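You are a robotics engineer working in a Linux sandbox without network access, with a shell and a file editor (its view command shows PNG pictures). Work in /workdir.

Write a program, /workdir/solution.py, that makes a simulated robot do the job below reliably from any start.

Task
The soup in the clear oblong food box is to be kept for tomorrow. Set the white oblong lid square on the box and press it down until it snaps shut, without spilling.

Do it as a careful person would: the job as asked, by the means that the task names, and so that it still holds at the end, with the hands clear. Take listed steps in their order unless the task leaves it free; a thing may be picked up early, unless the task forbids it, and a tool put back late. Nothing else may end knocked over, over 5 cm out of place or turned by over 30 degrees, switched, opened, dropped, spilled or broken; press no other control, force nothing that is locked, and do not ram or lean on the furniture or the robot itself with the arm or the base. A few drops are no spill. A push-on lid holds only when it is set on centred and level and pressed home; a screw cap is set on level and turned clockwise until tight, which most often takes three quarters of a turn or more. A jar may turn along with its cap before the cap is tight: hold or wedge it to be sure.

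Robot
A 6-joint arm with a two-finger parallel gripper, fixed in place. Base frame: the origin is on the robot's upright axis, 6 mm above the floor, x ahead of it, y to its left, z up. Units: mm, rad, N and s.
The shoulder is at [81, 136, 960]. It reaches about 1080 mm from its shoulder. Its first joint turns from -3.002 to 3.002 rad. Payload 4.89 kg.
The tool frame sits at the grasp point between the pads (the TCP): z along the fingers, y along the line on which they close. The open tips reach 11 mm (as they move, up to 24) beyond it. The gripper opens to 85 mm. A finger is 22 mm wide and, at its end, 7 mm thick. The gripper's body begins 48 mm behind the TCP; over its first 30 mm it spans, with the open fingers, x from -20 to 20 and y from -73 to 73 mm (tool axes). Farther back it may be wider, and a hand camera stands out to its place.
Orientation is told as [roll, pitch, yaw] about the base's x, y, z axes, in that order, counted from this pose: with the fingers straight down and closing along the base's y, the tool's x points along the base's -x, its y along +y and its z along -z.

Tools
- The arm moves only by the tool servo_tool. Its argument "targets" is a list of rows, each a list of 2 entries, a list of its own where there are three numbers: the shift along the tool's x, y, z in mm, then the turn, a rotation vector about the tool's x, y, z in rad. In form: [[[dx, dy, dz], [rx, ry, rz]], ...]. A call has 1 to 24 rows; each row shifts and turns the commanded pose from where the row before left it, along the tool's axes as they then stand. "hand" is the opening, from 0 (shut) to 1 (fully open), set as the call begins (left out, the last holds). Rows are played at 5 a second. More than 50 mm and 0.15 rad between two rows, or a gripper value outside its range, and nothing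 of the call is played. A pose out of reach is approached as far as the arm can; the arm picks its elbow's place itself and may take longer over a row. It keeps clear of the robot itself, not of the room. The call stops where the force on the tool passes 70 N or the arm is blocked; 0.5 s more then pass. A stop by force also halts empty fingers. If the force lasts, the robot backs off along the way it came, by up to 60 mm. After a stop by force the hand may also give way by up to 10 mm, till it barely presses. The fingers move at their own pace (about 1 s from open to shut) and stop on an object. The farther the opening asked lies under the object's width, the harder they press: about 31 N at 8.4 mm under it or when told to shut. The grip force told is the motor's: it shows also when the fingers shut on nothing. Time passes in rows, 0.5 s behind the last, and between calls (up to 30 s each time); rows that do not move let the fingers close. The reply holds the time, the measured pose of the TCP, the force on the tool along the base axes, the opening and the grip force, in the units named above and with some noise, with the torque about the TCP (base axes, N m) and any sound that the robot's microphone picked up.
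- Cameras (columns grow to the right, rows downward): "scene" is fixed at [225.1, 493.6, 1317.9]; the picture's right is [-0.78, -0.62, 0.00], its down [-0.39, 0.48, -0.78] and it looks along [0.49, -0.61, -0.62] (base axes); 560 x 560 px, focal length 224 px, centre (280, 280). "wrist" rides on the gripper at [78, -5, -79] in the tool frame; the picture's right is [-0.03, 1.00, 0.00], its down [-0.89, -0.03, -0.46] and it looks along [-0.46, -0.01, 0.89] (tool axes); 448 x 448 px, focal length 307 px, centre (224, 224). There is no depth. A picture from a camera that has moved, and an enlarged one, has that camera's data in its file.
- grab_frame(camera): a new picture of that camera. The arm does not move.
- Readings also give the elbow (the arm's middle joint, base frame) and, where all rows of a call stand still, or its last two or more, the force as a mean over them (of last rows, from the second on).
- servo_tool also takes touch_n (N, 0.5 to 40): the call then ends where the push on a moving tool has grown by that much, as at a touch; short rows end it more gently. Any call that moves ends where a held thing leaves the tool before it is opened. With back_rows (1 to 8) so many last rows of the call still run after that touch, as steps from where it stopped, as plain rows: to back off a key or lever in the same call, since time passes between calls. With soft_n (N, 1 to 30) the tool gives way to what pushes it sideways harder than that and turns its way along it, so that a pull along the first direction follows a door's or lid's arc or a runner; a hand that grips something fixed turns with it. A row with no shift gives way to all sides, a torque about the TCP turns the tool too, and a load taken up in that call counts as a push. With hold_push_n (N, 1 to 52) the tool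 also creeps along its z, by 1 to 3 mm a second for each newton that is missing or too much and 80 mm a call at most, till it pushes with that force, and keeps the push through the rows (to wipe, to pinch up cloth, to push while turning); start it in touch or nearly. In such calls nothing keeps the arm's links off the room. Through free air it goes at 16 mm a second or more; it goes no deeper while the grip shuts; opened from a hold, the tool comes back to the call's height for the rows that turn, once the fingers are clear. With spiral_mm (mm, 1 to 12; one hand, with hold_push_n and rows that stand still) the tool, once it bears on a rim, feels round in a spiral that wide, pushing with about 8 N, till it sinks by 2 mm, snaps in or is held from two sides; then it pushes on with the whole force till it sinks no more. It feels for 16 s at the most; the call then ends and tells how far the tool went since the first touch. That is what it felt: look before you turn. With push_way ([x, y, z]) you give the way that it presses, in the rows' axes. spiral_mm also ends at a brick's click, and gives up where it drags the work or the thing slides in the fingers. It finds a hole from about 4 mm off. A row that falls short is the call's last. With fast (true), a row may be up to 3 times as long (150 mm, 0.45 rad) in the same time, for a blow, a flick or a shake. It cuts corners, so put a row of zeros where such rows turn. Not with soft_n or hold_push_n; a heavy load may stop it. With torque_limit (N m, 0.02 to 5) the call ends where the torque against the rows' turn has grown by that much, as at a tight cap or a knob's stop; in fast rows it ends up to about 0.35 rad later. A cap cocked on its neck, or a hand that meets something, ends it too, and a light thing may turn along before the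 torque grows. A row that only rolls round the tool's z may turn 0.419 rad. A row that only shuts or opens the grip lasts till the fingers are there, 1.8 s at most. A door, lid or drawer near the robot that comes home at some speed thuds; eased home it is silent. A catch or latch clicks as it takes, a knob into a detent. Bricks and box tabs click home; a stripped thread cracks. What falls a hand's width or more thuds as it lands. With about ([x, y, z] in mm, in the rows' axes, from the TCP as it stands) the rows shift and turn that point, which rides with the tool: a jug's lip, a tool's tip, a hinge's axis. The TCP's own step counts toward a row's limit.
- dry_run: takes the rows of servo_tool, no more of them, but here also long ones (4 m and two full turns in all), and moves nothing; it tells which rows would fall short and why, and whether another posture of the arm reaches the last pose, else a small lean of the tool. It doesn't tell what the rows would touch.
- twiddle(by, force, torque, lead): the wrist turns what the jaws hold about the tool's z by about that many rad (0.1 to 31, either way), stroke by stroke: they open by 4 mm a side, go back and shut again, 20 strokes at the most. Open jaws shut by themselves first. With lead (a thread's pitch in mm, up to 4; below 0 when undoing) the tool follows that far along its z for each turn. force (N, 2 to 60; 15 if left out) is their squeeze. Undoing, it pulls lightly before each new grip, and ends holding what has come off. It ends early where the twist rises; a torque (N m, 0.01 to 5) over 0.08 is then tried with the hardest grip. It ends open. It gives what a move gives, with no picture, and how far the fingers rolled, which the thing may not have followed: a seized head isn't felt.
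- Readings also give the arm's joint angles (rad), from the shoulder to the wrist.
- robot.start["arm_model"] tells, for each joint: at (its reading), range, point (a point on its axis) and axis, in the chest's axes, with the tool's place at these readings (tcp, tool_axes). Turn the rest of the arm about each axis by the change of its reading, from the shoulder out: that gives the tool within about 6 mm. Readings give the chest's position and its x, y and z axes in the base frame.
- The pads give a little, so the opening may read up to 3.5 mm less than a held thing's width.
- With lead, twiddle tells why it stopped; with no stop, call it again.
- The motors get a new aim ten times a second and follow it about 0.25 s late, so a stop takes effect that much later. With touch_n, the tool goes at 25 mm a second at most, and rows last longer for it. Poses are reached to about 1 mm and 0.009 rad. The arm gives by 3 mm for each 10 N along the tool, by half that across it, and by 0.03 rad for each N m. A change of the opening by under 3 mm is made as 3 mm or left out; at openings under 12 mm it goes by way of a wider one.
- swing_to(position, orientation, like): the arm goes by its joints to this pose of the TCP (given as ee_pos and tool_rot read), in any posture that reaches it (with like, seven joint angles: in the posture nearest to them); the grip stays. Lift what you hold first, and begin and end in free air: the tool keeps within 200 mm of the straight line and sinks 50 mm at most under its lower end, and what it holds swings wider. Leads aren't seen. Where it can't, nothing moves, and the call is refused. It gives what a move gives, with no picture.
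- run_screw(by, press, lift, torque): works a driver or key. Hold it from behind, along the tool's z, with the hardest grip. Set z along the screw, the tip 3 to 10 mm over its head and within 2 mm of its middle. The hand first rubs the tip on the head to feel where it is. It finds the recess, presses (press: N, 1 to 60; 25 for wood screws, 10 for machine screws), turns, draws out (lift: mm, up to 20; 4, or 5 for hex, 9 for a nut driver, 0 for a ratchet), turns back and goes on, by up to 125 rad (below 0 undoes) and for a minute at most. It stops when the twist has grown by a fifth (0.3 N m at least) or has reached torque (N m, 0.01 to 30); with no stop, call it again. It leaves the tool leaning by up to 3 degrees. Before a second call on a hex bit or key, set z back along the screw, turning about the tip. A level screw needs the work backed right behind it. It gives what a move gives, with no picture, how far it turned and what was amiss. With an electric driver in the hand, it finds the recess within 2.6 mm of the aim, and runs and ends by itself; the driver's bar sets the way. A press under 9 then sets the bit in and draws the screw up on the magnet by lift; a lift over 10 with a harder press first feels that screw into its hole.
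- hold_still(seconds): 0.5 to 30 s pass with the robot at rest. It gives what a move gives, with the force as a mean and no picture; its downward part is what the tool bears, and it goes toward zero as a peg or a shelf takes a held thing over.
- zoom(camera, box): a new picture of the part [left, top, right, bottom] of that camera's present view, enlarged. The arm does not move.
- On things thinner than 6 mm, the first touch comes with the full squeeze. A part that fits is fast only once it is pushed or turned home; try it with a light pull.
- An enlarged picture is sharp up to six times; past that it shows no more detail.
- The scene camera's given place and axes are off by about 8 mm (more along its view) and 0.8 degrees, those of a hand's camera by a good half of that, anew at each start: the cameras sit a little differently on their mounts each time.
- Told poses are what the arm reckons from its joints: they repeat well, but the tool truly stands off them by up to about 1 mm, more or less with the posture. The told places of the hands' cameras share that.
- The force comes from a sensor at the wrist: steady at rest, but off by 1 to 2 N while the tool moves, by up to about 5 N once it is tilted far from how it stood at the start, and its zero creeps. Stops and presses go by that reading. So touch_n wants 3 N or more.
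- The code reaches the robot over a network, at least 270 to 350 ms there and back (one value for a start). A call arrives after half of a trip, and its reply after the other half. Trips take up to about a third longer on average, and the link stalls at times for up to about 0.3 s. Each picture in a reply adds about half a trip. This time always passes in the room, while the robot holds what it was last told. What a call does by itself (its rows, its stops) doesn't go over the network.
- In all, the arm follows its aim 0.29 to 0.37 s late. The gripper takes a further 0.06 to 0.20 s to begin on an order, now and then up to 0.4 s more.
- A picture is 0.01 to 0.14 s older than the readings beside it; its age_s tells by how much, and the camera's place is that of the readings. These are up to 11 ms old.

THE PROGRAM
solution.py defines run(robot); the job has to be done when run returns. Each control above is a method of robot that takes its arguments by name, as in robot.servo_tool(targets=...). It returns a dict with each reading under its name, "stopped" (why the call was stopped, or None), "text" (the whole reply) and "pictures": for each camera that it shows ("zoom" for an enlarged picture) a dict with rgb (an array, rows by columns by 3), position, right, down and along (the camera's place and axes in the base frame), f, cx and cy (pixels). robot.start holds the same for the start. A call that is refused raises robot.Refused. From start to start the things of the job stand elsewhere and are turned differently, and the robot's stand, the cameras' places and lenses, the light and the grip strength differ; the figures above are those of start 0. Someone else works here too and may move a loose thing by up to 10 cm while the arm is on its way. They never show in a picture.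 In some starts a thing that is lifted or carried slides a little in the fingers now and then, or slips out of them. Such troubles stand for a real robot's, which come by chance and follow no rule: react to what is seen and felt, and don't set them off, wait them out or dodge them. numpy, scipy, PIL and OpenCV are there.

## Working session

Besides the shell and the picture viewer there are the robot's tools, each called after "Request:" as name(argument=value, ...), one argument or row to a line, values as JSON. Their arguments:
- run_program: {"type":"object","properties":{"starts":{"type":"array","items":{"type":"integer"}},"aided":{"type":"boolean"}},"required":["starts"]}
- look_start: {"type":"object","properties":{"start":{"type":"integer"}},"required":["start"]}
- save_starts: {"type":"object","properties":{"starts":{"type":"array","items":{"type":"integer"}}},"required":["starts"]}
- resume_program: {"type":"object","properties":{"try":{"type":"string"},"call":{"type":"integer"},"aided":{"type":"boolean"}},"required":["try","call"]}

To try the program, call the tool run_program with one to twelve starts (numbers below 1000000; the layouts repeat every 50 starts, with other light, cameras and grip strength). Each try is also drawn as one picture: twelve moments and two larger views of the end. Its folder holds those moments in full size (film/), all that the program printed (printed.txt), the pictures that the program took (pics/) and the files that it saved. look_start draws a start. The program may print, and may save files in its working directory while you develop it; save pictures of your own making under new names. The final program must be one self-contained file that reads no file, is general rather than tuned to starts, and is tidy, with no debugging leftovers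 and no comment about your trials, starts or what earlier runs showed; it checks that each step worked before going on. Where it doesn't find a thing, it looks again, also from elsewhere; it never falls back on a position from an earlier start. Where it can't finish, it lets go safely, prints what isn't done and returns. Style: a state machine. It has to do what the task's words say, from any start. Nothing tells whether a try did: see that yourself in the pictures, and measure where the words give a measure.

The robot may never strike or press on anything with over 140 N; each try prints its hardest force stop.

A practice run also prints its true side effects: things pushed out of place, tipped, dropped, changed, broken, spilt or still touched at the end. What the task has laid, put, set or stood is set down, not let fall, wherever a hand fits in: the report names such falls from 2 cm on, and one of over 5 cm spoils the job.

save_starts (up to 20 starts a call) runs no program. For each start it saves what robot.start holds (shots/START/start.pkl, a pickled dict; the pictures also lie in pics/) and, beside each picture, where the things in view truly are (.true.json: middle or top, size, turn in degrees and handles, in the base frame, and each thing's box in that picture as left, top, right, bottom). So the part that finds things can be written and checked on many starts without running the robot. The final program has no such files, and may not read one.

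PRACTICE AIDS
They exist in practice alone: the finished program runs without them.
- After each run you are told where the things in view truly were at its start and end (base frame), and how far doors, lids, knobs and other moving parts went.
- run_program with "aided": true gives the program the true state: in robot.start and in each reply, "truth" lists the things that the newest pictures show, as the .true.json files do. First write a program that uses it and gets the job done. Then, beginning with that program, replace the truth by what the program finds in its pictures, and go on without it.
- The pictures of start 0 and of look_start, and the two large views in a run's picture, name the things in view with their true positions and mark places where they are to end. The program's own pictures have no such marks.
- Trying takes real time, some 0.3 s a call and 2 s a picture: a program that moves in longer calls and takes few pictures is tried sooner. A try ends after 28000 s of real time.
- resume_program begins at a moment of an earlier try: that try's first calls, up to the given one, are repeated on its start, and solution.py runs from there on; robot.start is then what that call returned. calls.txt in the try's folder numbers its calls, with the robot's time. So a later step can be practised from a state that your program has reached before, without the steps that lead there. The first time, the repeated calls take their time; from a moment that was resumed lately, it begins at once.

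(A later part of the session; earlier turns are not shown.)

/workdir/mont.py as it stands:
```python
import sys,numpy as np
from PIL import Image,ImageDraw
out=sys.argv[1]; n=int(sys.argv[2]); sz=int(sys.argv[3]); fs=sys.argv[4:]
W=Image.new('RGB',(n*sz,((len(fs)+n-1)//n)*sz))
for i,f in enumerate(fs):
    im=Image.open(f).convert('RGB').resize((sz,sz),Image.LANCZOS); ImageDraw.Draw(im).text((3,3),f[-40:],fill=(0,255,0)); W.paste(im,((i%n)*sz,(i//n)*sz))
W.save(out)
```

View /workdir/pics/m.png

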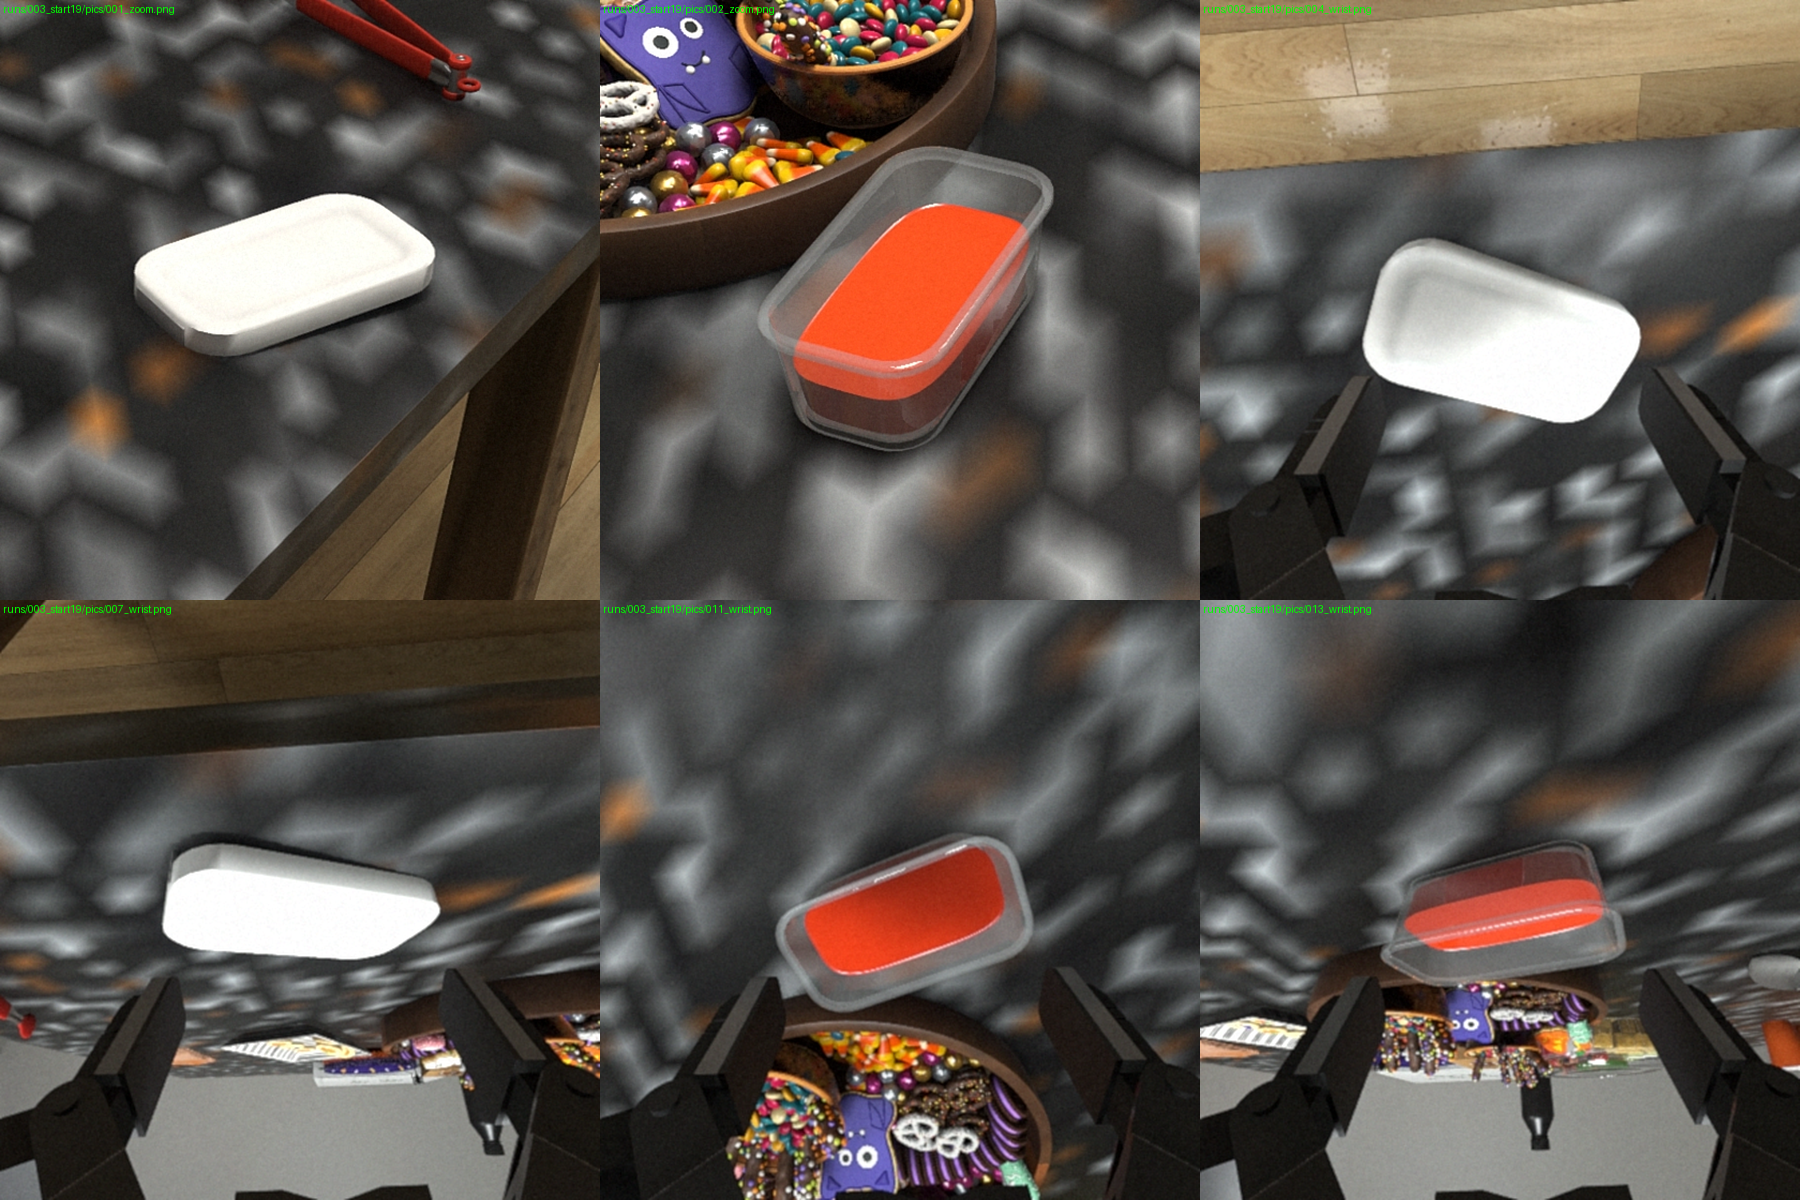

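```bash
cd /workdir; cat > hdr.py <<'E'
import numpy as np, pickle
from scipy.spatial.transform import Rotation as Rot
R0=np.diag([-1.,1,-1])
def pose(r): return np.array(r['ee_pos'],float), Rot.from_euler('xyz',r['tool_rot']).as_matrix()@R0
def Rr(r,p,y): return Rot.from_euler('xyz',[r,p,y]).as_matrix()@R0
class A:
    def __init__(s,robot): s.robot=robot; s.r=robot.start
    def tr(s,name,r=None):
        for t in (r or s.r).get('truth') or []:
            if t['name']==name: return t
    def show(s,tag=''):
        r=s.r
        extra=[l for l in r['text'].split('\n') if not l.startswith(('t:','ee_pos','tool_rot','contact_force','torque','finger_gap','gripper_force','joint','elbow','chest'))]
        print(tag,r['t'],r['ee_pos'],r['tool_rot'],'F',r['contact_force'],'T',r['torque'],'gap',r['finger_gap'],r['gripper_force'],r['stopped'],extra)
    def go(s,p,R,step=45,still=1,tag='',**k):
        p0,Ra=pose(s.r)
        rv=Rot.from_matrix(Ra.T@R).as_rotvec(); d=np.array(p)-p0
        n=int(max(1,np.ceil(np.linalg.norm(d)/step),np.ceil(np.linalg.norm(rv)/.14)))
        rows=[]
        for i in range(n):
            Ri=Ra@Rot.from_rotvec(rv*i/n).as_matrix()
            rows.append([(Ri.T@d/n).tolist(),(rv/n).tolist()])
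        rows+=[[[0,0,0],[0,0,0]]]*still
        for i in range(0,len(rows),24):
            s.r=s.robot.servo_tool(targets=rows[i:i+24],**k)
            if s.r['stopped']: break
        s.show(tag)
    def hand(s,h,n=3):
        s.r=s.robot.servo_tool(targets=[[[0,0,0],[0,0,0]]]*n,hand=h); s.show('hand')
E
cat hdr.py - > solution.py <<'E'
def run(robot):
    a=A(robot)
    a.go([620,-145,900],Rr(0,-1.1,0))
    a.go([640,-145,792],Rr(0,-1.1,0),still=3)
    r=robot.grab_frame(camera='wrist'); print(r['pictures']['wrist']['position'])
    robot.zoom(camera='wrist',box=[124,124,324,324])
    a.go([620,-145,900],Rr(0,-1.1,0))
    a.go([833,-145,930],Rr(0,0.47,0),still=2)
    robot.grab_frame(camera='wrist')
    robot.zoom(camera='wrist',box=[100,100,348,348])
    c=np.array([833,-145.]); th=np.radians(-112); u=np.array([np.cos(th),np.sin(th)]); v=np.array([-u[1],u[0]])
    R=Rr(0,0,th+np.pi/2)
    a.go([*c,830],R,hand=0)
    for s,t in [(0,0),(50,0),(-50,0),(78,0),(-78,0),(0,48),(0,-48),(0,90)]:
        p=c+s*u+t*v
        a.go([*p,812],R)
        a.go([*p,765],R,step=2.5,touch_n=3,tag=f'probe {s} {t}')
        a.r=robot.hold_still(seconds=.5); a.show('   hold'); print(a.tr('lid'))
        a.go([*p,812],R)
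E
```

```text
(no output)
```

Request:
run_program(
  starts=[19],
  aided=true,
)

```text
start 19: the program ran to its end; ended at 77 s after 41 calls; force stops 0; side effects: none; picture: runs/004_start19/film.png
truly, at the start (base frame, mm): food box middle [908.0, 232.0, 782.0], turned -69.0 degrees; lid middle [833.0, -145.0, 765.0], turned -112.0 degrees
truly, at the end (base frame, mm): food box middle [908.0, 232.0, 782.0], turned -69.0 degrees; lid middle [834.0, -143.0, 765.0], turned -112.0 degrees; tongs middle [1001.0, -480.0, 767.0], turned -24.0 degrees; chocolate pretzel rod middle [1109.0, 78.0, 811.0], turned -114.0 degrees; chocolate bean bowl middle [1084.0, 113.0, 790.0], turned -87.0 degrees; chocolate pretzel rod middle [1126.0, 94.0, 813.0], turned -89.0 degrees; pumpkin sugar cookie middle [1275.0, -157.0, 760.0], turned -96.0 degrees; chocolate pretzel rod middle [1066.0, 154.0, 811.0], turned -101.0 degrees; chocolate pretzel rod middle [1129.0, 121.0, 813.0], turned -97.0 degrees; chocolate pretzel rod middle [1121.0, 141.0, 815.0], turned -81.0 degrees; moon sugar cookie middle [1307.0, -217.0, 760.0], turned -61.0 degrees; pumpkin sugar cookie middle [1338.0, -98.0, 776.0], turned -95.0 degrees; iced bat biscuit middle [1155.0, 180.0, 792.0], turned -86.0 degrees; pumpkin sugar cookie middle [1355.0, -192.0, 760.0], turned -96.0 degrees; pumpkin sugar cookie middle [1258.0, 102.0, 785.0], turned -17.0 degrees; striped platter middle [1361.0, -144.0, 765.0], turned -63.0 degrees
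he commanded pose now lies on the row's line, as far along as the tool got ["stopped in row 9: the force on the tool changed by as much as was asked; the commanded pose now lies on the row's line, as far along as the tool got"]
   hold 58.4 [877.3, -163.5, 797.0] [0.005, -0.004, -0.384] F [0.1, 0.0, 0.7] T [-0.03, 0.06, 0.0] gap 0.0 58.5 None ['mean force: [0.09, 0.05, 0.69]']
{'name': 'lid', 'centre': [833.0, -143.0, 766.0], 'size': [170.0, 98.0, 17.0], 'yaw': -113.0, 'tilt': 5, 'foot_top_z': [750.0, 783.0]}
 59.9 [876.9, -162.9, 812.0] [0.002, 0.009, -0.384] F [0.1, 0.1, 0.3] T [-0.03, 0.02, -0.01] gap 0.0 58.2 None []
 61.8 [788.7, -126.6, 812.1] [-0.003, -0.002, -0.384] F [0.4, -0.4, 0.2] T [0.07, 0.03, -0.01] gap 0.0 58.6 None []
probe 0 -48 64.4 [788.7, -126.5, 797.2] [-0.003, 0.0, -0.384] F [0.0, 0.4, 1.0] T [-0.07, -0.02, 0.0] gap 0.0 58.0 stopped in row 8: the force on the tool changed by as much as was asked; the commanded pose now lies on the row's line, as far along as the tool got ["stopped in row 8: the force on the tool changed by as much as was asked; the commanded pose now lies on the row's line, as far along as the tool got"]
   hold 65.8 [788.7, -126.5, 797.5] [-0.003, 0.0, -0.384] F [0.3, 0.2, 0.8] T [-0.05, 0.03, -0.01] gap 0.0 57.7 None ['mean force: [0.25, 0.19, 0.68]']
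{'name': 'lid', 'centre': [833.0, -143.0, 766.0], 'size': [170.0, 98.0, 17.0], 'yaw': -112.0, 'tilt': 4, 'foot_top_z': [751.0, 780.0]}
 67.3 [789.3, -127.3, 811.5] [-0.003, 0.0, -0.384] F [0.1, 0.4, -0.4] T [-0.06, 0.02, -0.04] gap 0.0 58.4 None []
 69.4 [915.8, -179.4, 812.5] [0.004, -0.002, -0.384] F [0.1, 0.3, 0.2] T [-0.07, 0.03, -0.03] gap 0.0 58.4 None []
probe 0 90 73.8 [915.8, -179.3, 776.0] [0.004, -0.002, -0.384] F [0.6, 0.2, 1.4] T [-0.03, 0.07, 0.0] gap 0.0 58.8 stopped in row 18: the force on the tool changed by as much as was asked; the commanded pose now lies on the row's line, as far along as the tool got ["stopped in row 18: the force on the tool changed by as much as was asked; the commanded pose now lies on the row's line, as far along as the tool got"]
   hold 75.2 [915.7, -179.3, 776.0] [0.004, -0.002, -0.384] F [0.6, 0.4, 0.7] T [-0.04, 0.1, 0.0] gap 0.0 58.2 None ['mean force: [0.57, 0.2, 0.75]']
{'name': 'lid', 'centre': [834.0, -143.0, 765.0], 'size': [170.0, 98.0, 17.0], 'yaw': -112.0, 'tilt': 3, 'foot_top_z': [752.0, 779.0]}
 76.7 [916.9, -178.4, 812.1] [-0.004, 0.001, -0.384] F [-0.2, 0.3, -0.1] T [-0.05, -0.02, -0.02] gap 0.0 57.5 None []
```

```bash
cd /workdir; d=$(ls -d runs/* | tail -1); cut -c1-300 $d/printed.txt; python3 mont.py pics/m.png 2 800 $(ls $d/pics/*.png | tail -n +3)
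```

```text
 2.7 [620.1, -145.0, 900.5] [-0.007, -1.101, 0.007] F [2.9, 3.6, 1.2] T [-0.25, 0.34, -0.39] gap 85.1 0.0 None []
 5.0 [639.6, -145.0, 791.7] [-0.005, -1.101, 0.007] F [3.2, 3.5, 1.3] T [-0.24, 0.38, -0.4] gap 85.1 0.1 None ['mean force: [3.48, 3.71, 1.3]']
[ 531.9 -147.5  756.3]
 8.1 [619.9, -145.2, 900.0] [0.012, -1.094, -0.009] F [3.2, 3.8, 0.6] T [-0.25, 0.3, -0.43] gap 85.1 0.0 None []
 11.6 [828.5, -146.5, 930.0] [-0.005, 0.431, -0.005] F [-3.0, -1.5, 1.8] T [0.2, -0.48, -0.1] gap 85.1 0.0 None ['out of reach, approached as far as the arm can: row 12 (row 12: the arm is stretched; short by 5.0 mm and 0.035 rad)']
 15.0 [833.1, -144.7, 830.5] [0.002, 0.002, -0.384] F [0.2, 0.2, 0.7] T [-0.04, 0.03, 0.01] gap 0.0 58.4 None []
 16.5 [833.1, -144.7, 811.6] [0.002, 0.002, -0.384] F [0.0, 0.0, 0.6] T [-0.02, -0.01, 0.01] gap 0.0 58.0 None []
probe 0 0 19.3 [833.2, -144.8, 794.0] [0.002, 0.002, -0.384] F [0.5, 0.3, 1.6] T [-0.06, -0.01, 0.02] gap 0.0 58.6 stopped in row 10: the force on the tool changed by as much as was asked; the commanded pose now lies on the row's line, as far along as the tool got ["stopped in row 10: the force on t
   hold 20.7 [833.2, -144.8, 794.0] [0.002, 0.002, -0.384] F [0.1, 0.5, 1.0] T [-0.07, 0.0, 0.02] gap 0.0 58.8 None ['mean force: [0.28, 0.36, 1.15]']
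{'name': 'lid', 'centre': [833.0, -145.0, 765.0], 'size': [170.0, 98.0, 17.0], 'yaw': -112.0, 'tilt': 3, 'foot_top_z': [752.0, 779.0]}
 22.2 [832.9, -145.1, 811.6] [0.002, 0.002, -0.384] F [0.0, 0.3, -0.1] T [-0.05, 0.01, -0.03] gap 0.0 58.9 None []
 23.9 [813.7, -191.6, 812.5] [-0.002, -0.005, -0.384] F [0.3, 0.5, 0.2] T [-0.08, 0.07, 0.0] gap 0.0 58.7 None []
probe 50 0 26.6 [814.0, -191.3, 796.9] [-0.002, -0.005, -0.384] F [0.6, 0.1, 1.4] T [-0.02, 0.04, 0.02] gap 0.0 58.4 stopped in row 9: the force on the tool changed by as much as was asked; the commanded pose now lies on the row's line, as far along as the tool got ["stopped in row 9: the force on t
   hold 27.9 [814.0, -191.3, 797.0] [-0.002, -0.005, -0.384] F [0.3, 0.2, 1.2] T [-0.02, 0.03, 0.02] gap 0.0 58.8 None ['mean force: [0.33, 0.34, 1.13]']
{'name': 'lid', 'centre': [833.0, -145.0, 765.0], 'size': [170.0, 98.0, 17.0], 'yaw': -112.0, 'tilt': 3, 'foot_top_z': [752.0, 779.0]}
 29.4 [814.2, -191.4, 812.3] [0.002, 0.002, -0.384] F [0.2, -0.1, -0.2] T [0.01, 0.04, -0.02] gap 0.0 58.5 None []
 31.3 [851.5, -98.3, 811.0] [-0.002, 0.002, -0.384] F [-0.2, -0.1, 0.7] T [0.0, -0.05, -0.01] gap 0.0 58.3 None []
probe -50 0 34.5 [851.6, -98.8, 791.0] [-0.002, 0.002, -0.384] F [0.2, 0.3, 1.3] T [-0.05, 0.01, 0.0] gap 0.0 58.5 stopped in row 11: the force on the tool changed by as much as was asked; the commanded pose now lies on the row's line, as far along as the tool got ["stopped in row 11: the force on t
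   hold 35.9 [851.6, -98.8, 791.1] [-0.002, 0.002, -0.384] F [0.2, 0.4, 0.9] T [-0.06, 0.01, 0.01] gap 0.0 58.5 None ['mean force: [0.17, 0.42, 1.0]']
{'name': 'lid', 'centre': [833.0, -145.0, 765.0], 'size': [170.0, 98.0, 17.0], 'yaw': -112.0, 'tilt': 3, 'foot_top_z': [752.0, 779.0]}
 37.4 [851.6, -98.4, 811.3] [-0.002, 0.002, -0.384] F [0.1, 0.0, 0.0] T [-0.01, 0.02, -0.04] gap 0.0 58.2 None []
 39.4 [804.1, -217.6, 811.8] [0.007, -0.003, -0.384] F [0.1, 0.7, 0.1] T [-0.1, 0.04, -0.02] gap 0.0 58.8 None []
probe 78 0 41.6 [804.3, -217.6, 802.5] [0.005, -0.004, -0.384] F [0.3, -0.1, 1.1] T [-0.01, 0.05, 0.02] gap 0.0 58.8 stopped in row 6: the force on the tool changed by as much as was asked; the commanded pose now lies on the row's line, as far along as the tool got ["stopped in row 6: the force on t
   hold 43.0 [804.3, -217.6, 802.6] [0.005, -0.004, -0.384] F [-0.4, 0.2, 2.0] T [0.0, 0.05, 0.0] gap 0.0 58.6 None ['mean force: [0.18, -0.07, 0.71]']
{'name': 'lid', 'centre': [833.0, -144.0, 765.0], 'size': [170.0, 98.0, 17.0], 'yaw': -112.0, 'tilt': 3, 'foot_top_z': [752.0, 779.0]}
 44.4 [803.5, -216.6, 811.6] [-0.003, 0.0, -0.384] F [0.3, -0.2, -0.3] T [0.03, 0.04, -0.03] gap 0.0 58.8 None []
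 46.5 [862.5, -73.2, 811.8] [-0.003, 0.0, -0.384] F [0.0, -0.3, 0.0] T [0.03, -0.01, -0.01] gap 0.0 58.7 None []
probe -78 0 49.5 [862.6, -73.6, 793.0] [-0.003, 0.0, -0.384] F [0.5, -0.1, 1.5] T [-0.01, 0.03, -0.01] gap 0.0 58.4 stopped in row 10: the force on the tool changed by as much as was asked; the commanded pose now lies on the row's line, as far along as the tool got ["stopped in row 10: the force on 
   hold 50.9 [862.6, -73.6, 793.1] [-0.003, 0.0, -0.384] F [0.2, -0.1, 1.1] T [0.01, 0.04, -0.01] gap 0.0 58.4 None ['mean force: [0.3, 0.03, 1.01]']
{'name': 'lid', 'centre': [833.0, -143.0, 765.0], 'size': [170.0, 98.0, 17.0], 'yaw': -112.0, 'tilt': 3, 'foot_top_z': [752.0, 779.0]}
 52.4 [862.6, -72.0, 811.7] [-0.003, 0.0, -0.384] F [0.2, 0.2, -0.1] T [-0.04, 0.04, -0.02] gap 0.0 58.1 None []
 54.3 [876.9, -163.3, 811.7] [0.005, -0.004, -0.384] F [0.0, 0.4, 0.1] T [-0.06, 0.02, -0.01] gap 0.0 58.8 None []
probe 0 48 57.0 [877.2, -163.4, 796.9] [0.005, -0.004, -0.384] F [0.3, 0.2, 1.2] T [-0.03, 0.05, 0.0] gap 0.0 58.2 stopped in row 9: the force on the tool changed by as much as was asked; the commanded pose now lies on the row's line, as far along as the tool got ["stopped in row 9: the force on the
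   hold 58.4 [877.3, -163.5, 797.0] [0.005, -0.004, -0.384] F [0.1, 0.0, 0.7] T [-0.03, 0.06, 0.0] gap 0.0 58.5 None ['mean force: [0.09, 0.05, 0.69]']
{'name': 'lid', 'centre': [833.0, -143.0, 766.0], 'size': [170.0, 98.0, 17.0], 'yaw': -113.0, 'tilt': 5, 'foot_top_z': [750.0, 783.0]}
 59.9 [876.9, -162.9, 812.0] [0.002, 0.009, -0.384] F [0.1, 0.1, 0.3] T [-0.03, 0.02, -0.01] gap 0.0 58.2 None []
 61.8 [788.7, -126.6, 812.1] [-0.003, -0.002, -0.384] F [0.4, -0.4, 0.2] T [0.07, 0.03, -0.01] gap 0.0 58.6 None []
probe 0 -48 64.4 [788.7, -126.5, 797.2] [-0.003, 0.0, -0.384] F [0.0, 0.4, 1.0] T [-0.07, -0.02, 0.0] gap 0.0 58.0 stopped in row 8: the force on the tool changed by as much as was asked; the commanded pose now lies on the row's line, as far along as the tool got ["stopped in row 8: the force on the
   hold 65.8 [788.7, -126.5, 797.5] [-0.003, 0.0, -0.384] F [0.3, 0.2, 0.8] T [-0.05, 0.03, -0.01] gap 0.0 57.7 None ['mean force: [0.25, 0.19, 0.68]']
{'name': 'lid', 'centre': [833.0, -143.0, 766.0], 'size': [170.0, 98.0, 17.0], 'yaw': -112.0, 'tilt': 4, 'foot_top_z': [751.0, 780.0]}
 67.3 [789.3, -127.3, 811.5] [-0.003, 0.0, -0.384] F [0.1, 0.4, -0.4] T [-0.06, 0.02, -0.04] gap 0.0 58.4 None []
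 69.4 [915.8, -179.4, 812.5] [0.004, -0.002, -0.384] F [0.1, 0.3, 0.2] T [-0.07, 0.03, -0.03] gap 0.0 58.4 None []
probe 0 90 73.8 [915.8, -179.3, 776.0] [0.004, -0.002, -0.384] F [0.6, 0.2, 1.4] T [-0.03, 0.07, 0.0] gap 0.0 58.8 stopped in row 18: the force on the tool changed by as much as was asked; the commanded pose now lies on the row's line, as far along as the tool got ["stopped in row 18: the force on t
   hold 75.2 [915.7, -179.3, 776.0] [0.004, -0.002, -0.384] F [0.6, 0.4, 0.7] T [-0.04, 0.1, 0.0] gap 0.0 58.2 None ['mean force: [0.57, 0.2, 0.75]']
{'name': 'lid', 'centre': [834.0, -143.0, 765.0], 'size': [170.0, 98.0, 17.0], 'yaw': -112.0, 'tilt': 3, 'foot_top_z': [752.0, 779.0]}
 76.7 [916.9, -178.4, 812.1] [-0.004, 0.001, -0.384] F [-0.2, 0.3, -0.1] T [-0.05, -0.02, -0.02] gap 0.0 57.5 None []
```

View /workdir/pics/m.png

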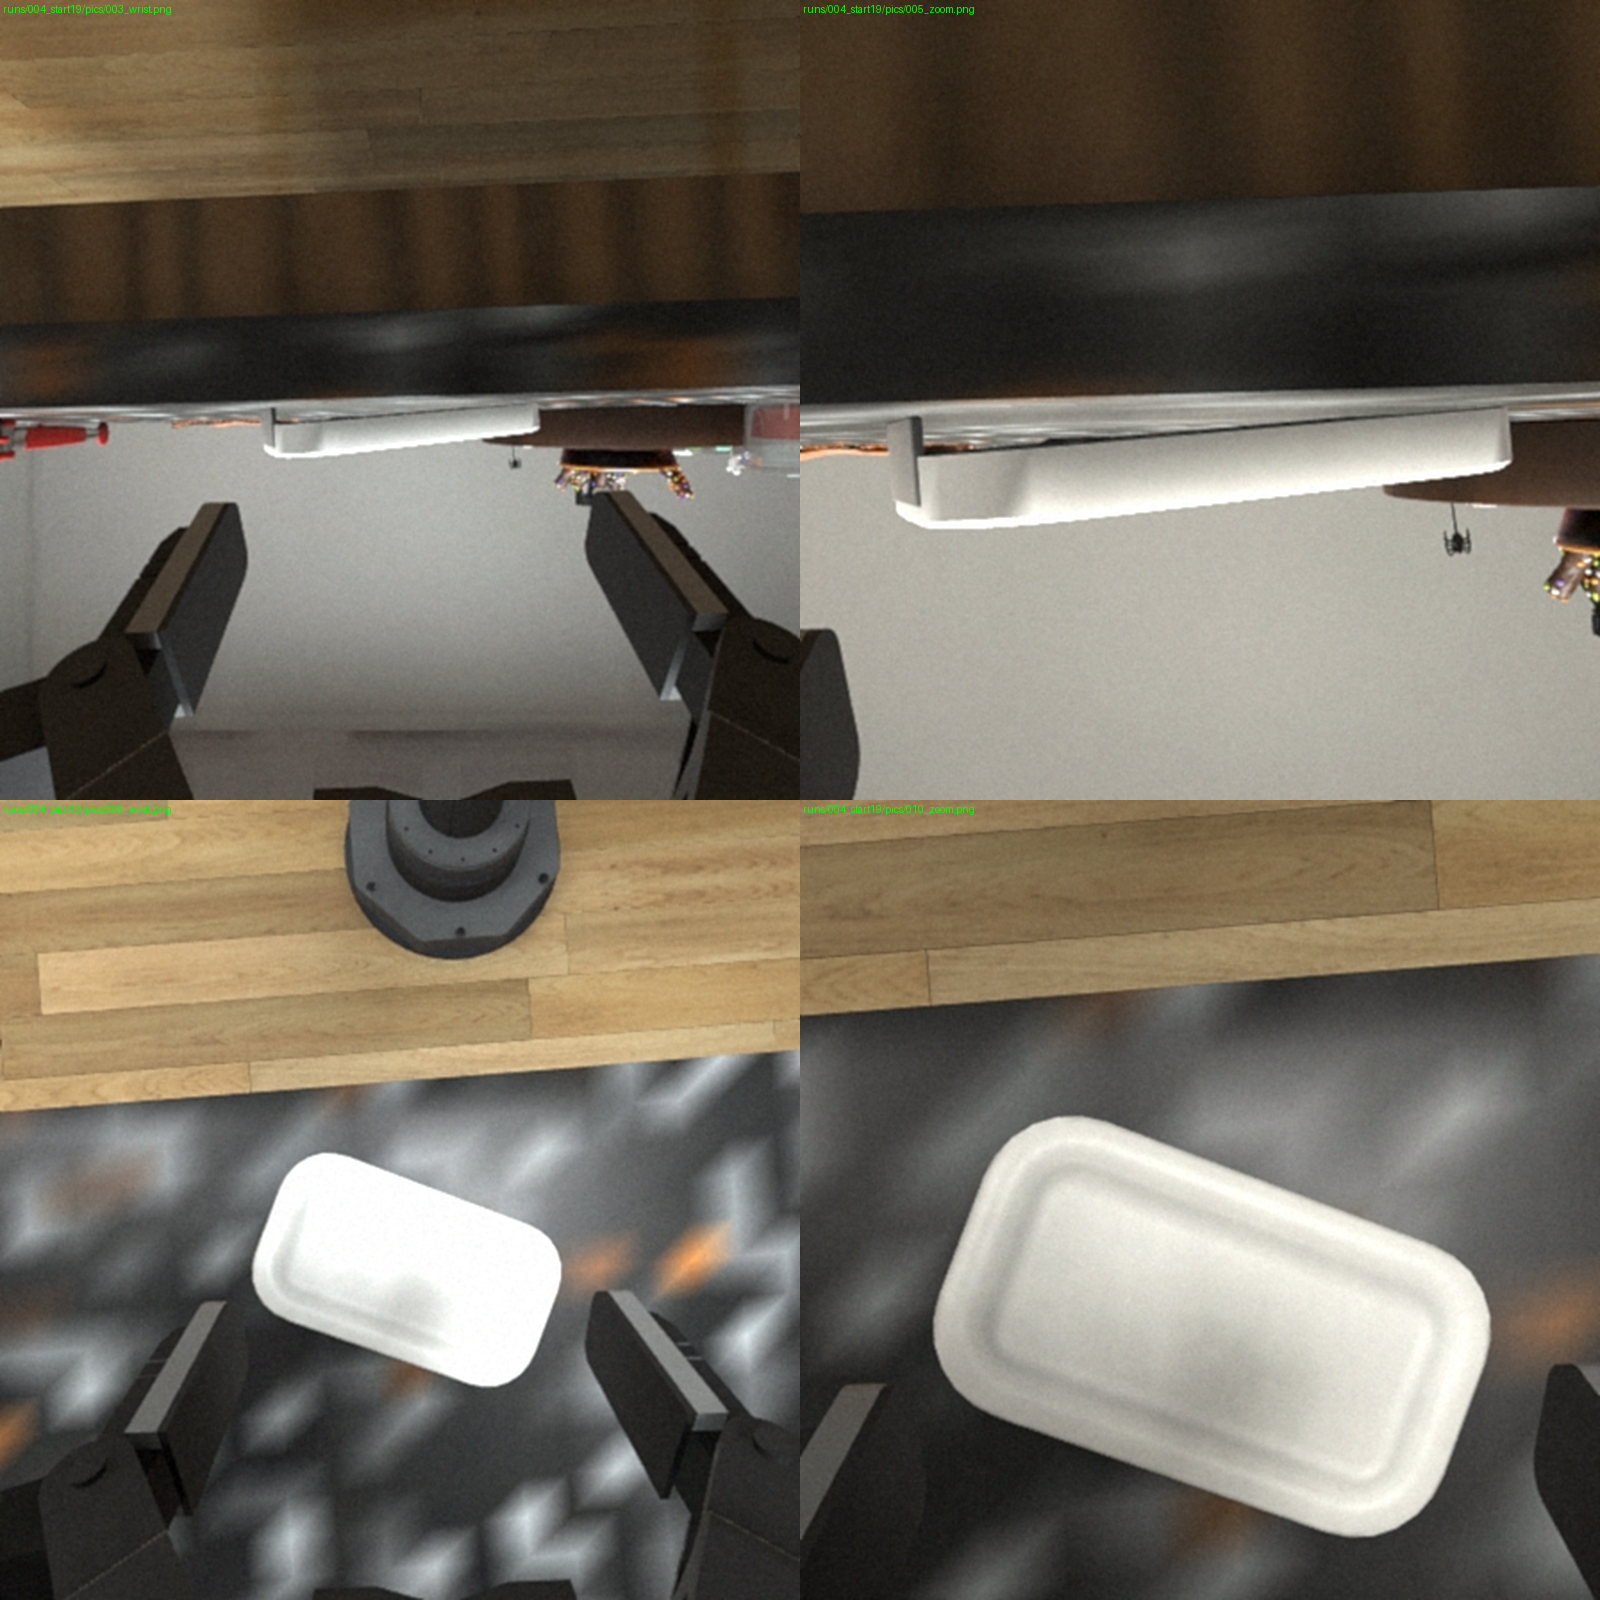

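```bash
cd /workdir; sed -i "s/r\['stopped'\],extra)/[e[:70] for e in extra])/" hdr.py; cat hdr.py - > solution.py <<'E'
def run(robot):
    a=A(robot)
    c=np.array([833,-145.]); th=np.radians(-112); u=np.array([np.cos(th),np.sin(th)]); v=np.array([-u[1],u[0]])
    R=Rot.from_rotvec(np.r_[v,0]*-0.059).as_matrix()@Rr(0,0,th+np.pi)
    p=c-v*40
    a.go([*p,830],R,hand=36/85)
    robot.grab_frame(camera='wrist')
    a.go([*p,802],R)
    a.go([*p,785],R,step=1.5,touch_n=3,tag='touch'); print(a.tr('lid'))
    robot.grab_frame(camera='wrist')
    for g in (28,24,20,16,12,0):
        a.hand(g/85); print(a.tr('lid'))
    robot.grab_frame(camera='wrist')
    robot.zoom(camera='scene',box=[290,200,380,290])
    a.go([*p,815],R,step=5,still=3); print(a.tr('lid'))
    a.go([*p,860],R,step=15,still=3); print(a.tr('lid'))
    robot.grab_frame(camera='wrist')
    r=robot.zoom(camera='scene',box=[290,200,380,290]); print(a.tr('lid',r))
    a.r=robot.hold_still(seconds=5); a.show(); print(a.tr('lid'))
E
```

```text
(no output)
```

Request:
run_program(
  starts=[19],
  aided=true,
)

```text
start 19: the program ran to its end; ended at 33 s after 18 calls; force stops 0; side effects: none; picture: runs/005_start19/film.png
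truly, at the start (base frame, mm): food box middle [908.0, 232.0, 782.0], turned -69.0 degrees; lid middle [833.0, -145.0, 765.0], turned -112.0 degrees
truly, at the end (base frame, mm): food box middle [908.0, 232.0, 782.0], turned -69.0 degrees; lid middle [820.0, -146.0, 765.0], turned -113.0 degrees; chocolate pretzel rod middle [1109.0, 78.0, 811.0], turned -114.0 degrees; chocolate bean bowl middle [1084.0, 113.0, 790.0], turned -87.0 degrees; chocolate pretzel rod middle [1066.0, 154.0, 811.0], turned -101.0 degrees; chocolate pretzel rod middle [1126.0, 94.0, 813.0], turned -89.0 degrees; tongs middle [1001.0, -480.0, 767.0], turned -24.0 degrees; chocolate pretzel rod middle [1129.0, 121.0, 813.0], turned -97.0 degrees; chocolate pretzel rod middle [1121.0, 141.0, 815.0], turned -81.0 degrees
'size': [170.0, 98.0, 17.0], 'yaw': -113.0, 'tilt': 3, 'foot_top_z': [752.0, 779.0]}
hand 12.1 [795.6, -129.8, 793.6] [-0.005, 0.059, 1.187] F [0.7, -0.2, 3.2] T [-0.03, 0.01, 0.0] gap 24.3 1.0 ['mean force: [0.66, -0.18, 3.34]']
{'name': 'lid', 'centre': [830.0, -144.0, 766.0], 'size': [170.0, 98.0, 17.0], 'yaw': -113.0, 'tilt': 5, 'foot_top_z': [750.0, 783.0]}
hand 14.0 [795.3, -129.6, 793.9] [-0.002, 0.059, 1.187] F [-0.7, 0.3, 3.1] T [-0.04, -0.01, -0.03] gap 18.8 1.2 ['mean force: [-0.59, 0.39, 3.6]']
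{'name': 'lid', 'centre': [832.0, -145.0, 765.0], 'size': [170.0, 98.0, 17.0], 'yaw': -113.0, 'tilt': 3, 'foot_top_z': [752.0, 779.0]}
hand 16.0 [796.1, -129.8, 794.0] [0.0, 0.057, 1.187] F [-1.2, 1.5, 4.0] T [-0.05, 0.01, 0.0] gap 15.6 0.0 ['mean force: [-1.22, 1.15, 3.81]']
{'name': 'lid', 'centre': [834.0, -145.0, 765.0], 'size': [170.0, 98.0, 17.0], 'yaw': -113.0, 'tilt': 3, 'foot_top_z': [752.0, 779.0]}
hand 17.9 [795.9, -129.8, 793.9] [-0.002, 0.057, 1.185] F [-0.7, 0.3, 3.2] T [-0.03, -0.01, -0.04] gap 12.0 2.4 ['mean force: [-0.87, 0.55, 3.41]']
{'name': 'lid', 'centre': [836.0, -146.0, 766.0], 'size': [170.0, 98.0, 17.0], 'yaw': -112.0, 'tilt': 4, 'foot_top_z': [751.0, 780.0]}
hand 20.2 [795.8, -129.7, 793.8] [-0.003, 0.058, 1.185] F [-0.5, 0.4, 3.4] T [-0.05, -0.04, -0.03] gap 12.0 78.4 ['mean force: [-0.45, 0.34, 3.35]']
{'name': 'lid', 'centre': [836.0, -146.0, 766.0], 'size': [170.0, 98.0, 17.0], 'yaw': -112.0, 'tilt': 4, 'foot_top_z': [751.0, 780.0]}
 24.0 [796.1, -130.3, 813.7] [-0.002, 0.058, 1.185] F [-0.1, -0.4, -0.5] T [0.05, 0.02, -0.02] gap 12.0 77.8 ['mean force: [0.03, 0.02, -0.33]']
{'name': 'lid', 'centre': [836.0, -146.0, 786.0], 'size': [170.0, 98.0, 17.0], 'yaw': -112.0, 'tilt': 4, 'foot_top_z': [771.0, 800.0]}
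 25.7 [795.9, -130.1, 859.4] [0.009, 0.061, 1.187] F [-0.2, 0.1, -0.2] T [-0.02, -0.02, -0.02] gap 0.0 32.7 ['stopped in row 5: the held thing left the tool; the commanded pose is ']
{'name': 'lid', 'centre': [820.0, -146.0, 765.0], 'size': [170.0, 98.0, 17.0], 'yaw': -113.0, 'tilt': 3, 'foot_top_z': [752.0, 779.0]}
{'name': 'lid', 'centre': [820.0, -146.0, 765.0], 'size': [170.0, 98.0, 17.0], 'yaw': -113.0, 'tilt': 3, 'foot_top_z': [752.0, 779.0]}
 32.7 [796.1, -130.2, 859.6] [0.009, 0.061, 1.187] F [0.1, 0.0, -0.1] T [0.0, 0.01, -0.02] gap 0.0 69.5 ['mean force: [0.06, -0.03, -0.09]']
{'name': 'lid', 'centre': [820.0, -146.0, 765.0], 'size': [170.0, 98.0, 17.0], 'yaw': -113.0, 'tilt': 3, 'foot_top_z': [752.0, 779.0]}
```

```bash
cd /workdir; d=$(ls -d runs/* | tail -1); cut -c1-300 $d/printed.txt; python3 mont.py pics/m.png 3 550 $(ls $d/pics/*.png | tail -n +3)
```

```text
 2.9 [796.1, -130.0, 830.0] [0.0, 0.059, 1.188] F [-0.2, 0.2, 0.8] T [-0.05, -0.04, 0.0] gap 36.5 0.0 []
 4.9 [796.1, -130.4, 801.9] [0.0, 0.059, 1.187] F [0.5, -0.2, 0.7] T [0.0, 0.09, 0.01] gap 36.5 0.1 []
touch 7.8 [795.6, -129.8, 792.8] [-0.002, 0.059, 1.187] F [0.2, 0.0, 1.6] T [0.0, 0.07, 0.0] gap 36.5 0.2 ['stopped in row 10: the force on the tool changed by as much as was ask']
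{'name': 'lid', 'centre': [833.0, -145.0, 765.0], 'size': [170.0, 98.0, 17.0], 'yaw': -112.0, 'tilt': 3, 'foot_top_z': [752.0, 779.0]}
hand 10.2 [795.5, -129.7, 793.4] [-0.002, 0.059, 1.187] F [0.4, -0.4, 2.3] T [0.03, 0.03, 0.0] gap 28.3 0.1 ['mean force: [0.28, -0.13, 2.06]']
{'name': 'lid', 'centre': [831.0, -144.0, 765.0], 'size': [170.0, 98.0, 17.0], 'yaw': -113.0, 'tilt': 3, 'foot_top_z': [752.0, 779.0]}
hand 12.1 [795.6, -129.8, 793.6] [-0.005, 0.059, 1.187] F [0.7, -0.2, 3.2] T [-0.03, 0.01, 0.0] gap 24.3 1.0 ['mean force: [0.66, -0.18, 3.34]']
{'name': 'lid', 'centre': [830.0, -144.0, 766.0], 'size': [170.0, 98.0, 17.0], 'yaw': -113.0, 'tilt': 5, 'foot_top_z': [750.0, 783.0]}
hand 14.0 [795.3, -129.6, 793.9] [-0.002, 0.059, 1.187] F [-0.7, 0.3, 3.1] T [-0.04, -0.01, -0.03] gap 18.8 1.2 ['mean force: [-0.59, 0.39, 3.6]']
{'name': 'lid', 'centre': [832.0, -145.0, 765.0], 'size': [170.0, 98.0, 17.0], 'yaw': -113.0, 'tilt': 3, 'foot_top_z': [752.0, 779.0]}
hand 16.0 [796.1, -129.8, 794.0] [0.0, 0.057, 1.187] F [-1.2, 1.5, 4.0] T [-0.05, 0.01, 0.0] gap 15.6 0.0 ['mean force: [-1.22, 1.15, 3.81]']
{'name': 'lid', 'centre': [834.0, -145.0, 765.0], 'size': [170.0, 98.0, 17.0], 'yaw': -113.0, 'tilt': 3, 'foot_top_z': [752.0, 779.0]}
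hand 17.9 [795.9, -129.8, 793.9] [-0.002, 0.057, 1.185] F [-0.7, 0.3, 3.2] T [-0.03, -0.01, -0.04] gap 12.0 2.4 ['mean force: [-0.87, 0.55, 3.41]']
{'name': 'lid', 'centre': [836.0, -146.0, 766.0], 'size': [170.0, 98.0, 17.0], 'yaw': -112.0, 'tilt': 4, 'foot_top_z': [751.0, 780.0]}
hand 20.2 [795.8, -129.7, 793.8] [-0.003, 0.058, 1.185] F [-0.5, 0.4, 3.4] T [-0.05, -0.04, -0.03] gap 12.0 78.4 ['mean force: [-0.45, 0.34, 3.35]']
{'name': 'lid', 'centre': [836.0, -146.0, 766.0], 'size': [170.0, 98.0, 17.0], 'yaw': -112.0, 'tilt': 4, 'foot_top_z': [751.0, 780.0]}
 24.0 [796.1, -130.3, 813.7] [-0.002, 0.058, 1.185] F [-0.1, -0.4, -0.5] T [0.05, 0.02, -0.02] gap 12.0 77.8 ['mean force: [0.03, 0.02, -0.33]']
{'name': 'lid', 'centre': [836.0, -146.0, 786.0], 'size': [170.0, 98.0, 17.0], 'yaw': -112.0, 'tilt': 4, 'foot_top_z': [771.0, 800.0]}
 25.7 [795.9, -130.1, 859.4] [0.009, 0.061, 1.187] F [-0.2, 0.1, -0.2] T [-0.02, -0.02, -0.02] gap 0.0 32.7 ['stopped in row 5: the held thing left the tool; the commanded pose is ']
{'name': 'lid', 'centre': [820.0, -146.0, 765.0], 'size': [170.0, 98.0, 17.0], 'yaw': -113.0, 'tilt': 3, 'foot_top_z': [752.0, 779.0]}
{'name': 'lid', 'centre': [820.0, -146.0, 765.0], 'size': [170.0, 98.0, 17.0], 'yaw': -113.0, 'tilt': 3, 'foot_top_z': [752.0, 779.0]}
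 32.7 [796.1, -130.2, 859.6] [0.009, 0.061, 1.187] F [0.1, 0.0, -0.1] T [0.0, 0.01, -0.02] gap 0.0 69.5 ['mean force: [0.06, -0.03, -0.09]']
{'name': 'lid', 'centre': [820.0, -146.0, 765.0], 'size': [170.0, 98.0, 17.0], 'yaw': -113.0, 'tilt': 3, 'foot_top_z': [752.0, 779.0]}
```

View /workdir/pics/m.png

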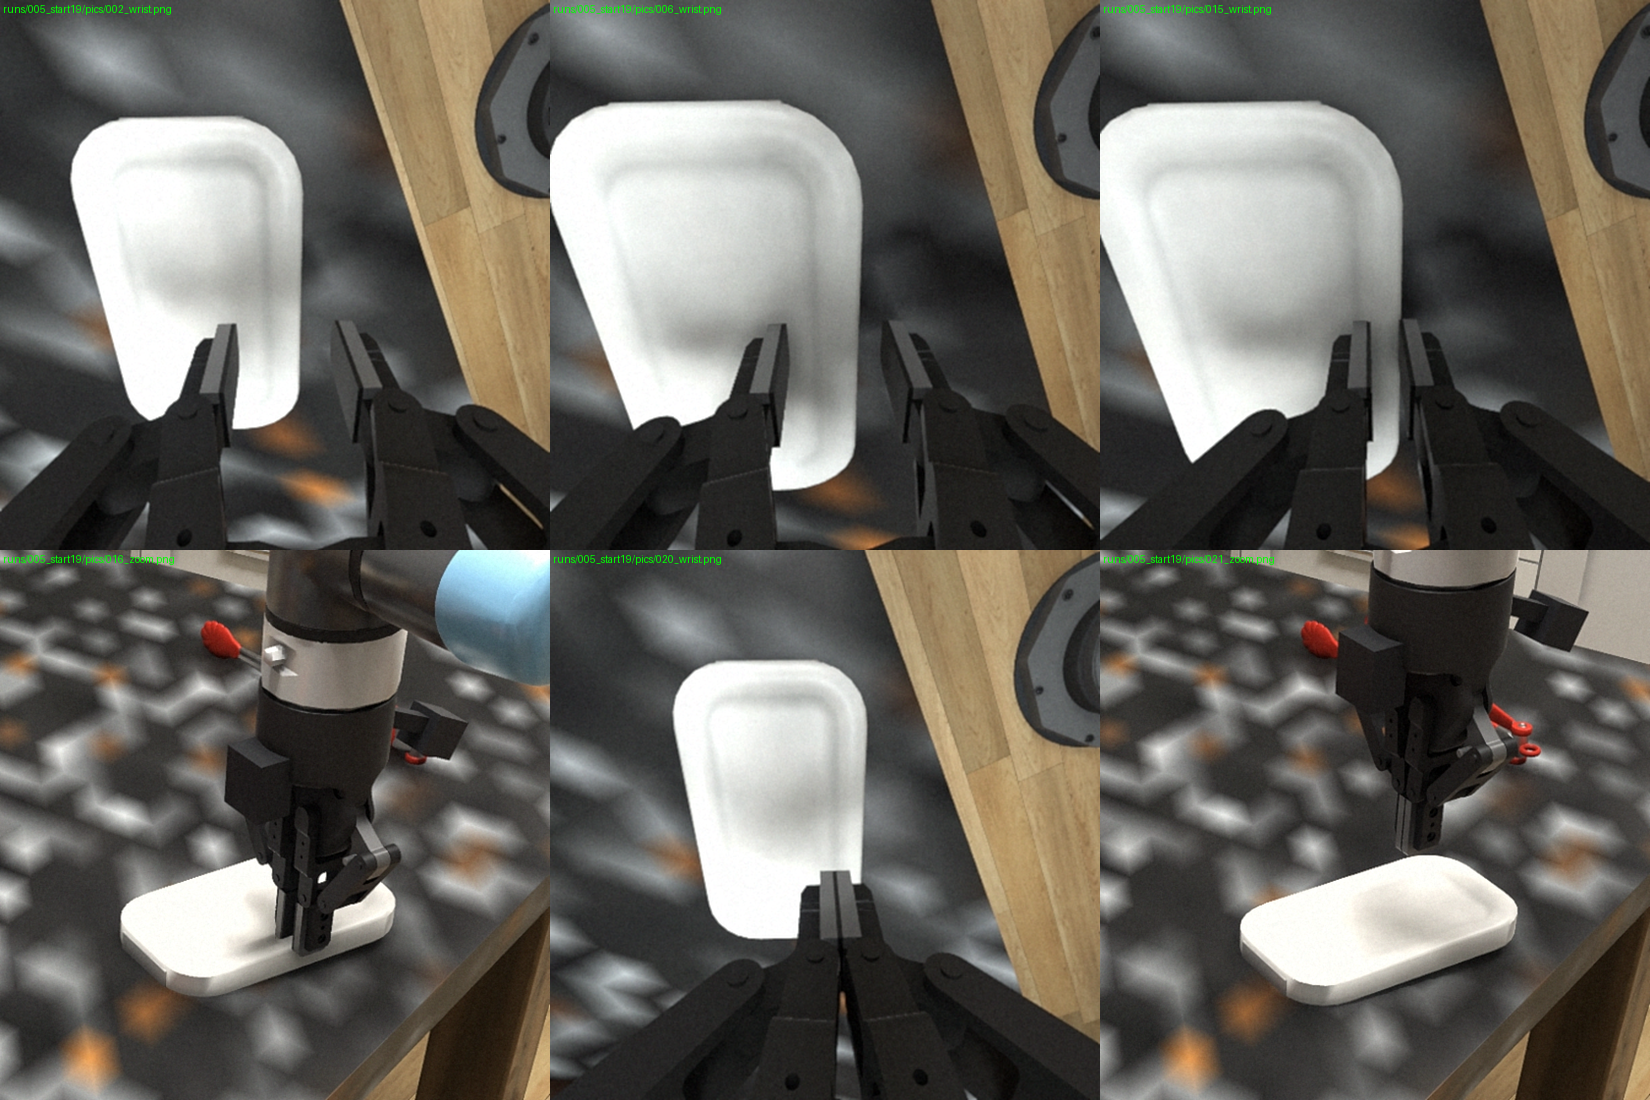

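```bash
cd /workdir; cat hdr.py - > solution.py <<'E'
def run(robot):
    a=A(robot)
    def L():
        t=a.tr('lid'); print('      lid',t and (t['centre'],t['yaw'],t['tilt'],t['foot_top_z']))
    for g in (0,6,0):
        t=a.tr('lid')
        c=np.array(t['centre'][:2]); th=np.radians(t['yaw']); u=np.array([np.cos(th),np.sin(th)]); v=np.array([-u[1],u[0]]); z0=t['foot_top_z'][0]
        y=(th+np.pi/2)%np.pi-np.pi/2
        R=Rot.from_rotvec(np.r_[v,0]*-0.059).as_matrix()@Rr(0,0,y)
        p=c-v*42*np.sign(v[0])
        a.go([*p,z0+110],R,hand=26/85)
        a.go([*p,z0+50],R)
        a.go([*p,z0+33],R,step=1.5,touch_n=3,tag='touch');L()
        a.hand(g/85);L()
        a.go([*p,z0+60],R,step=5,still=3); L()
        a.go([*p,z0+110],R,step=15,still=3); L()
        a.go([p[0],p[1]+60,z0+110],R,step=30,still=3); L()
        a.go([*p,z0+110],R,step=30,still=3); L()
        a.r=robot.hold_still(seconds=10); a.show(); L()
        a.go([*p,z0+50],R,step=15)
        a.go([*p,z0+40],R,step=1.5,touch_n=3,tag='touch');L()
        a.hand(26/85)
        a.go([*p,z0+110],R);L()
E
```

```text
(no output)
```

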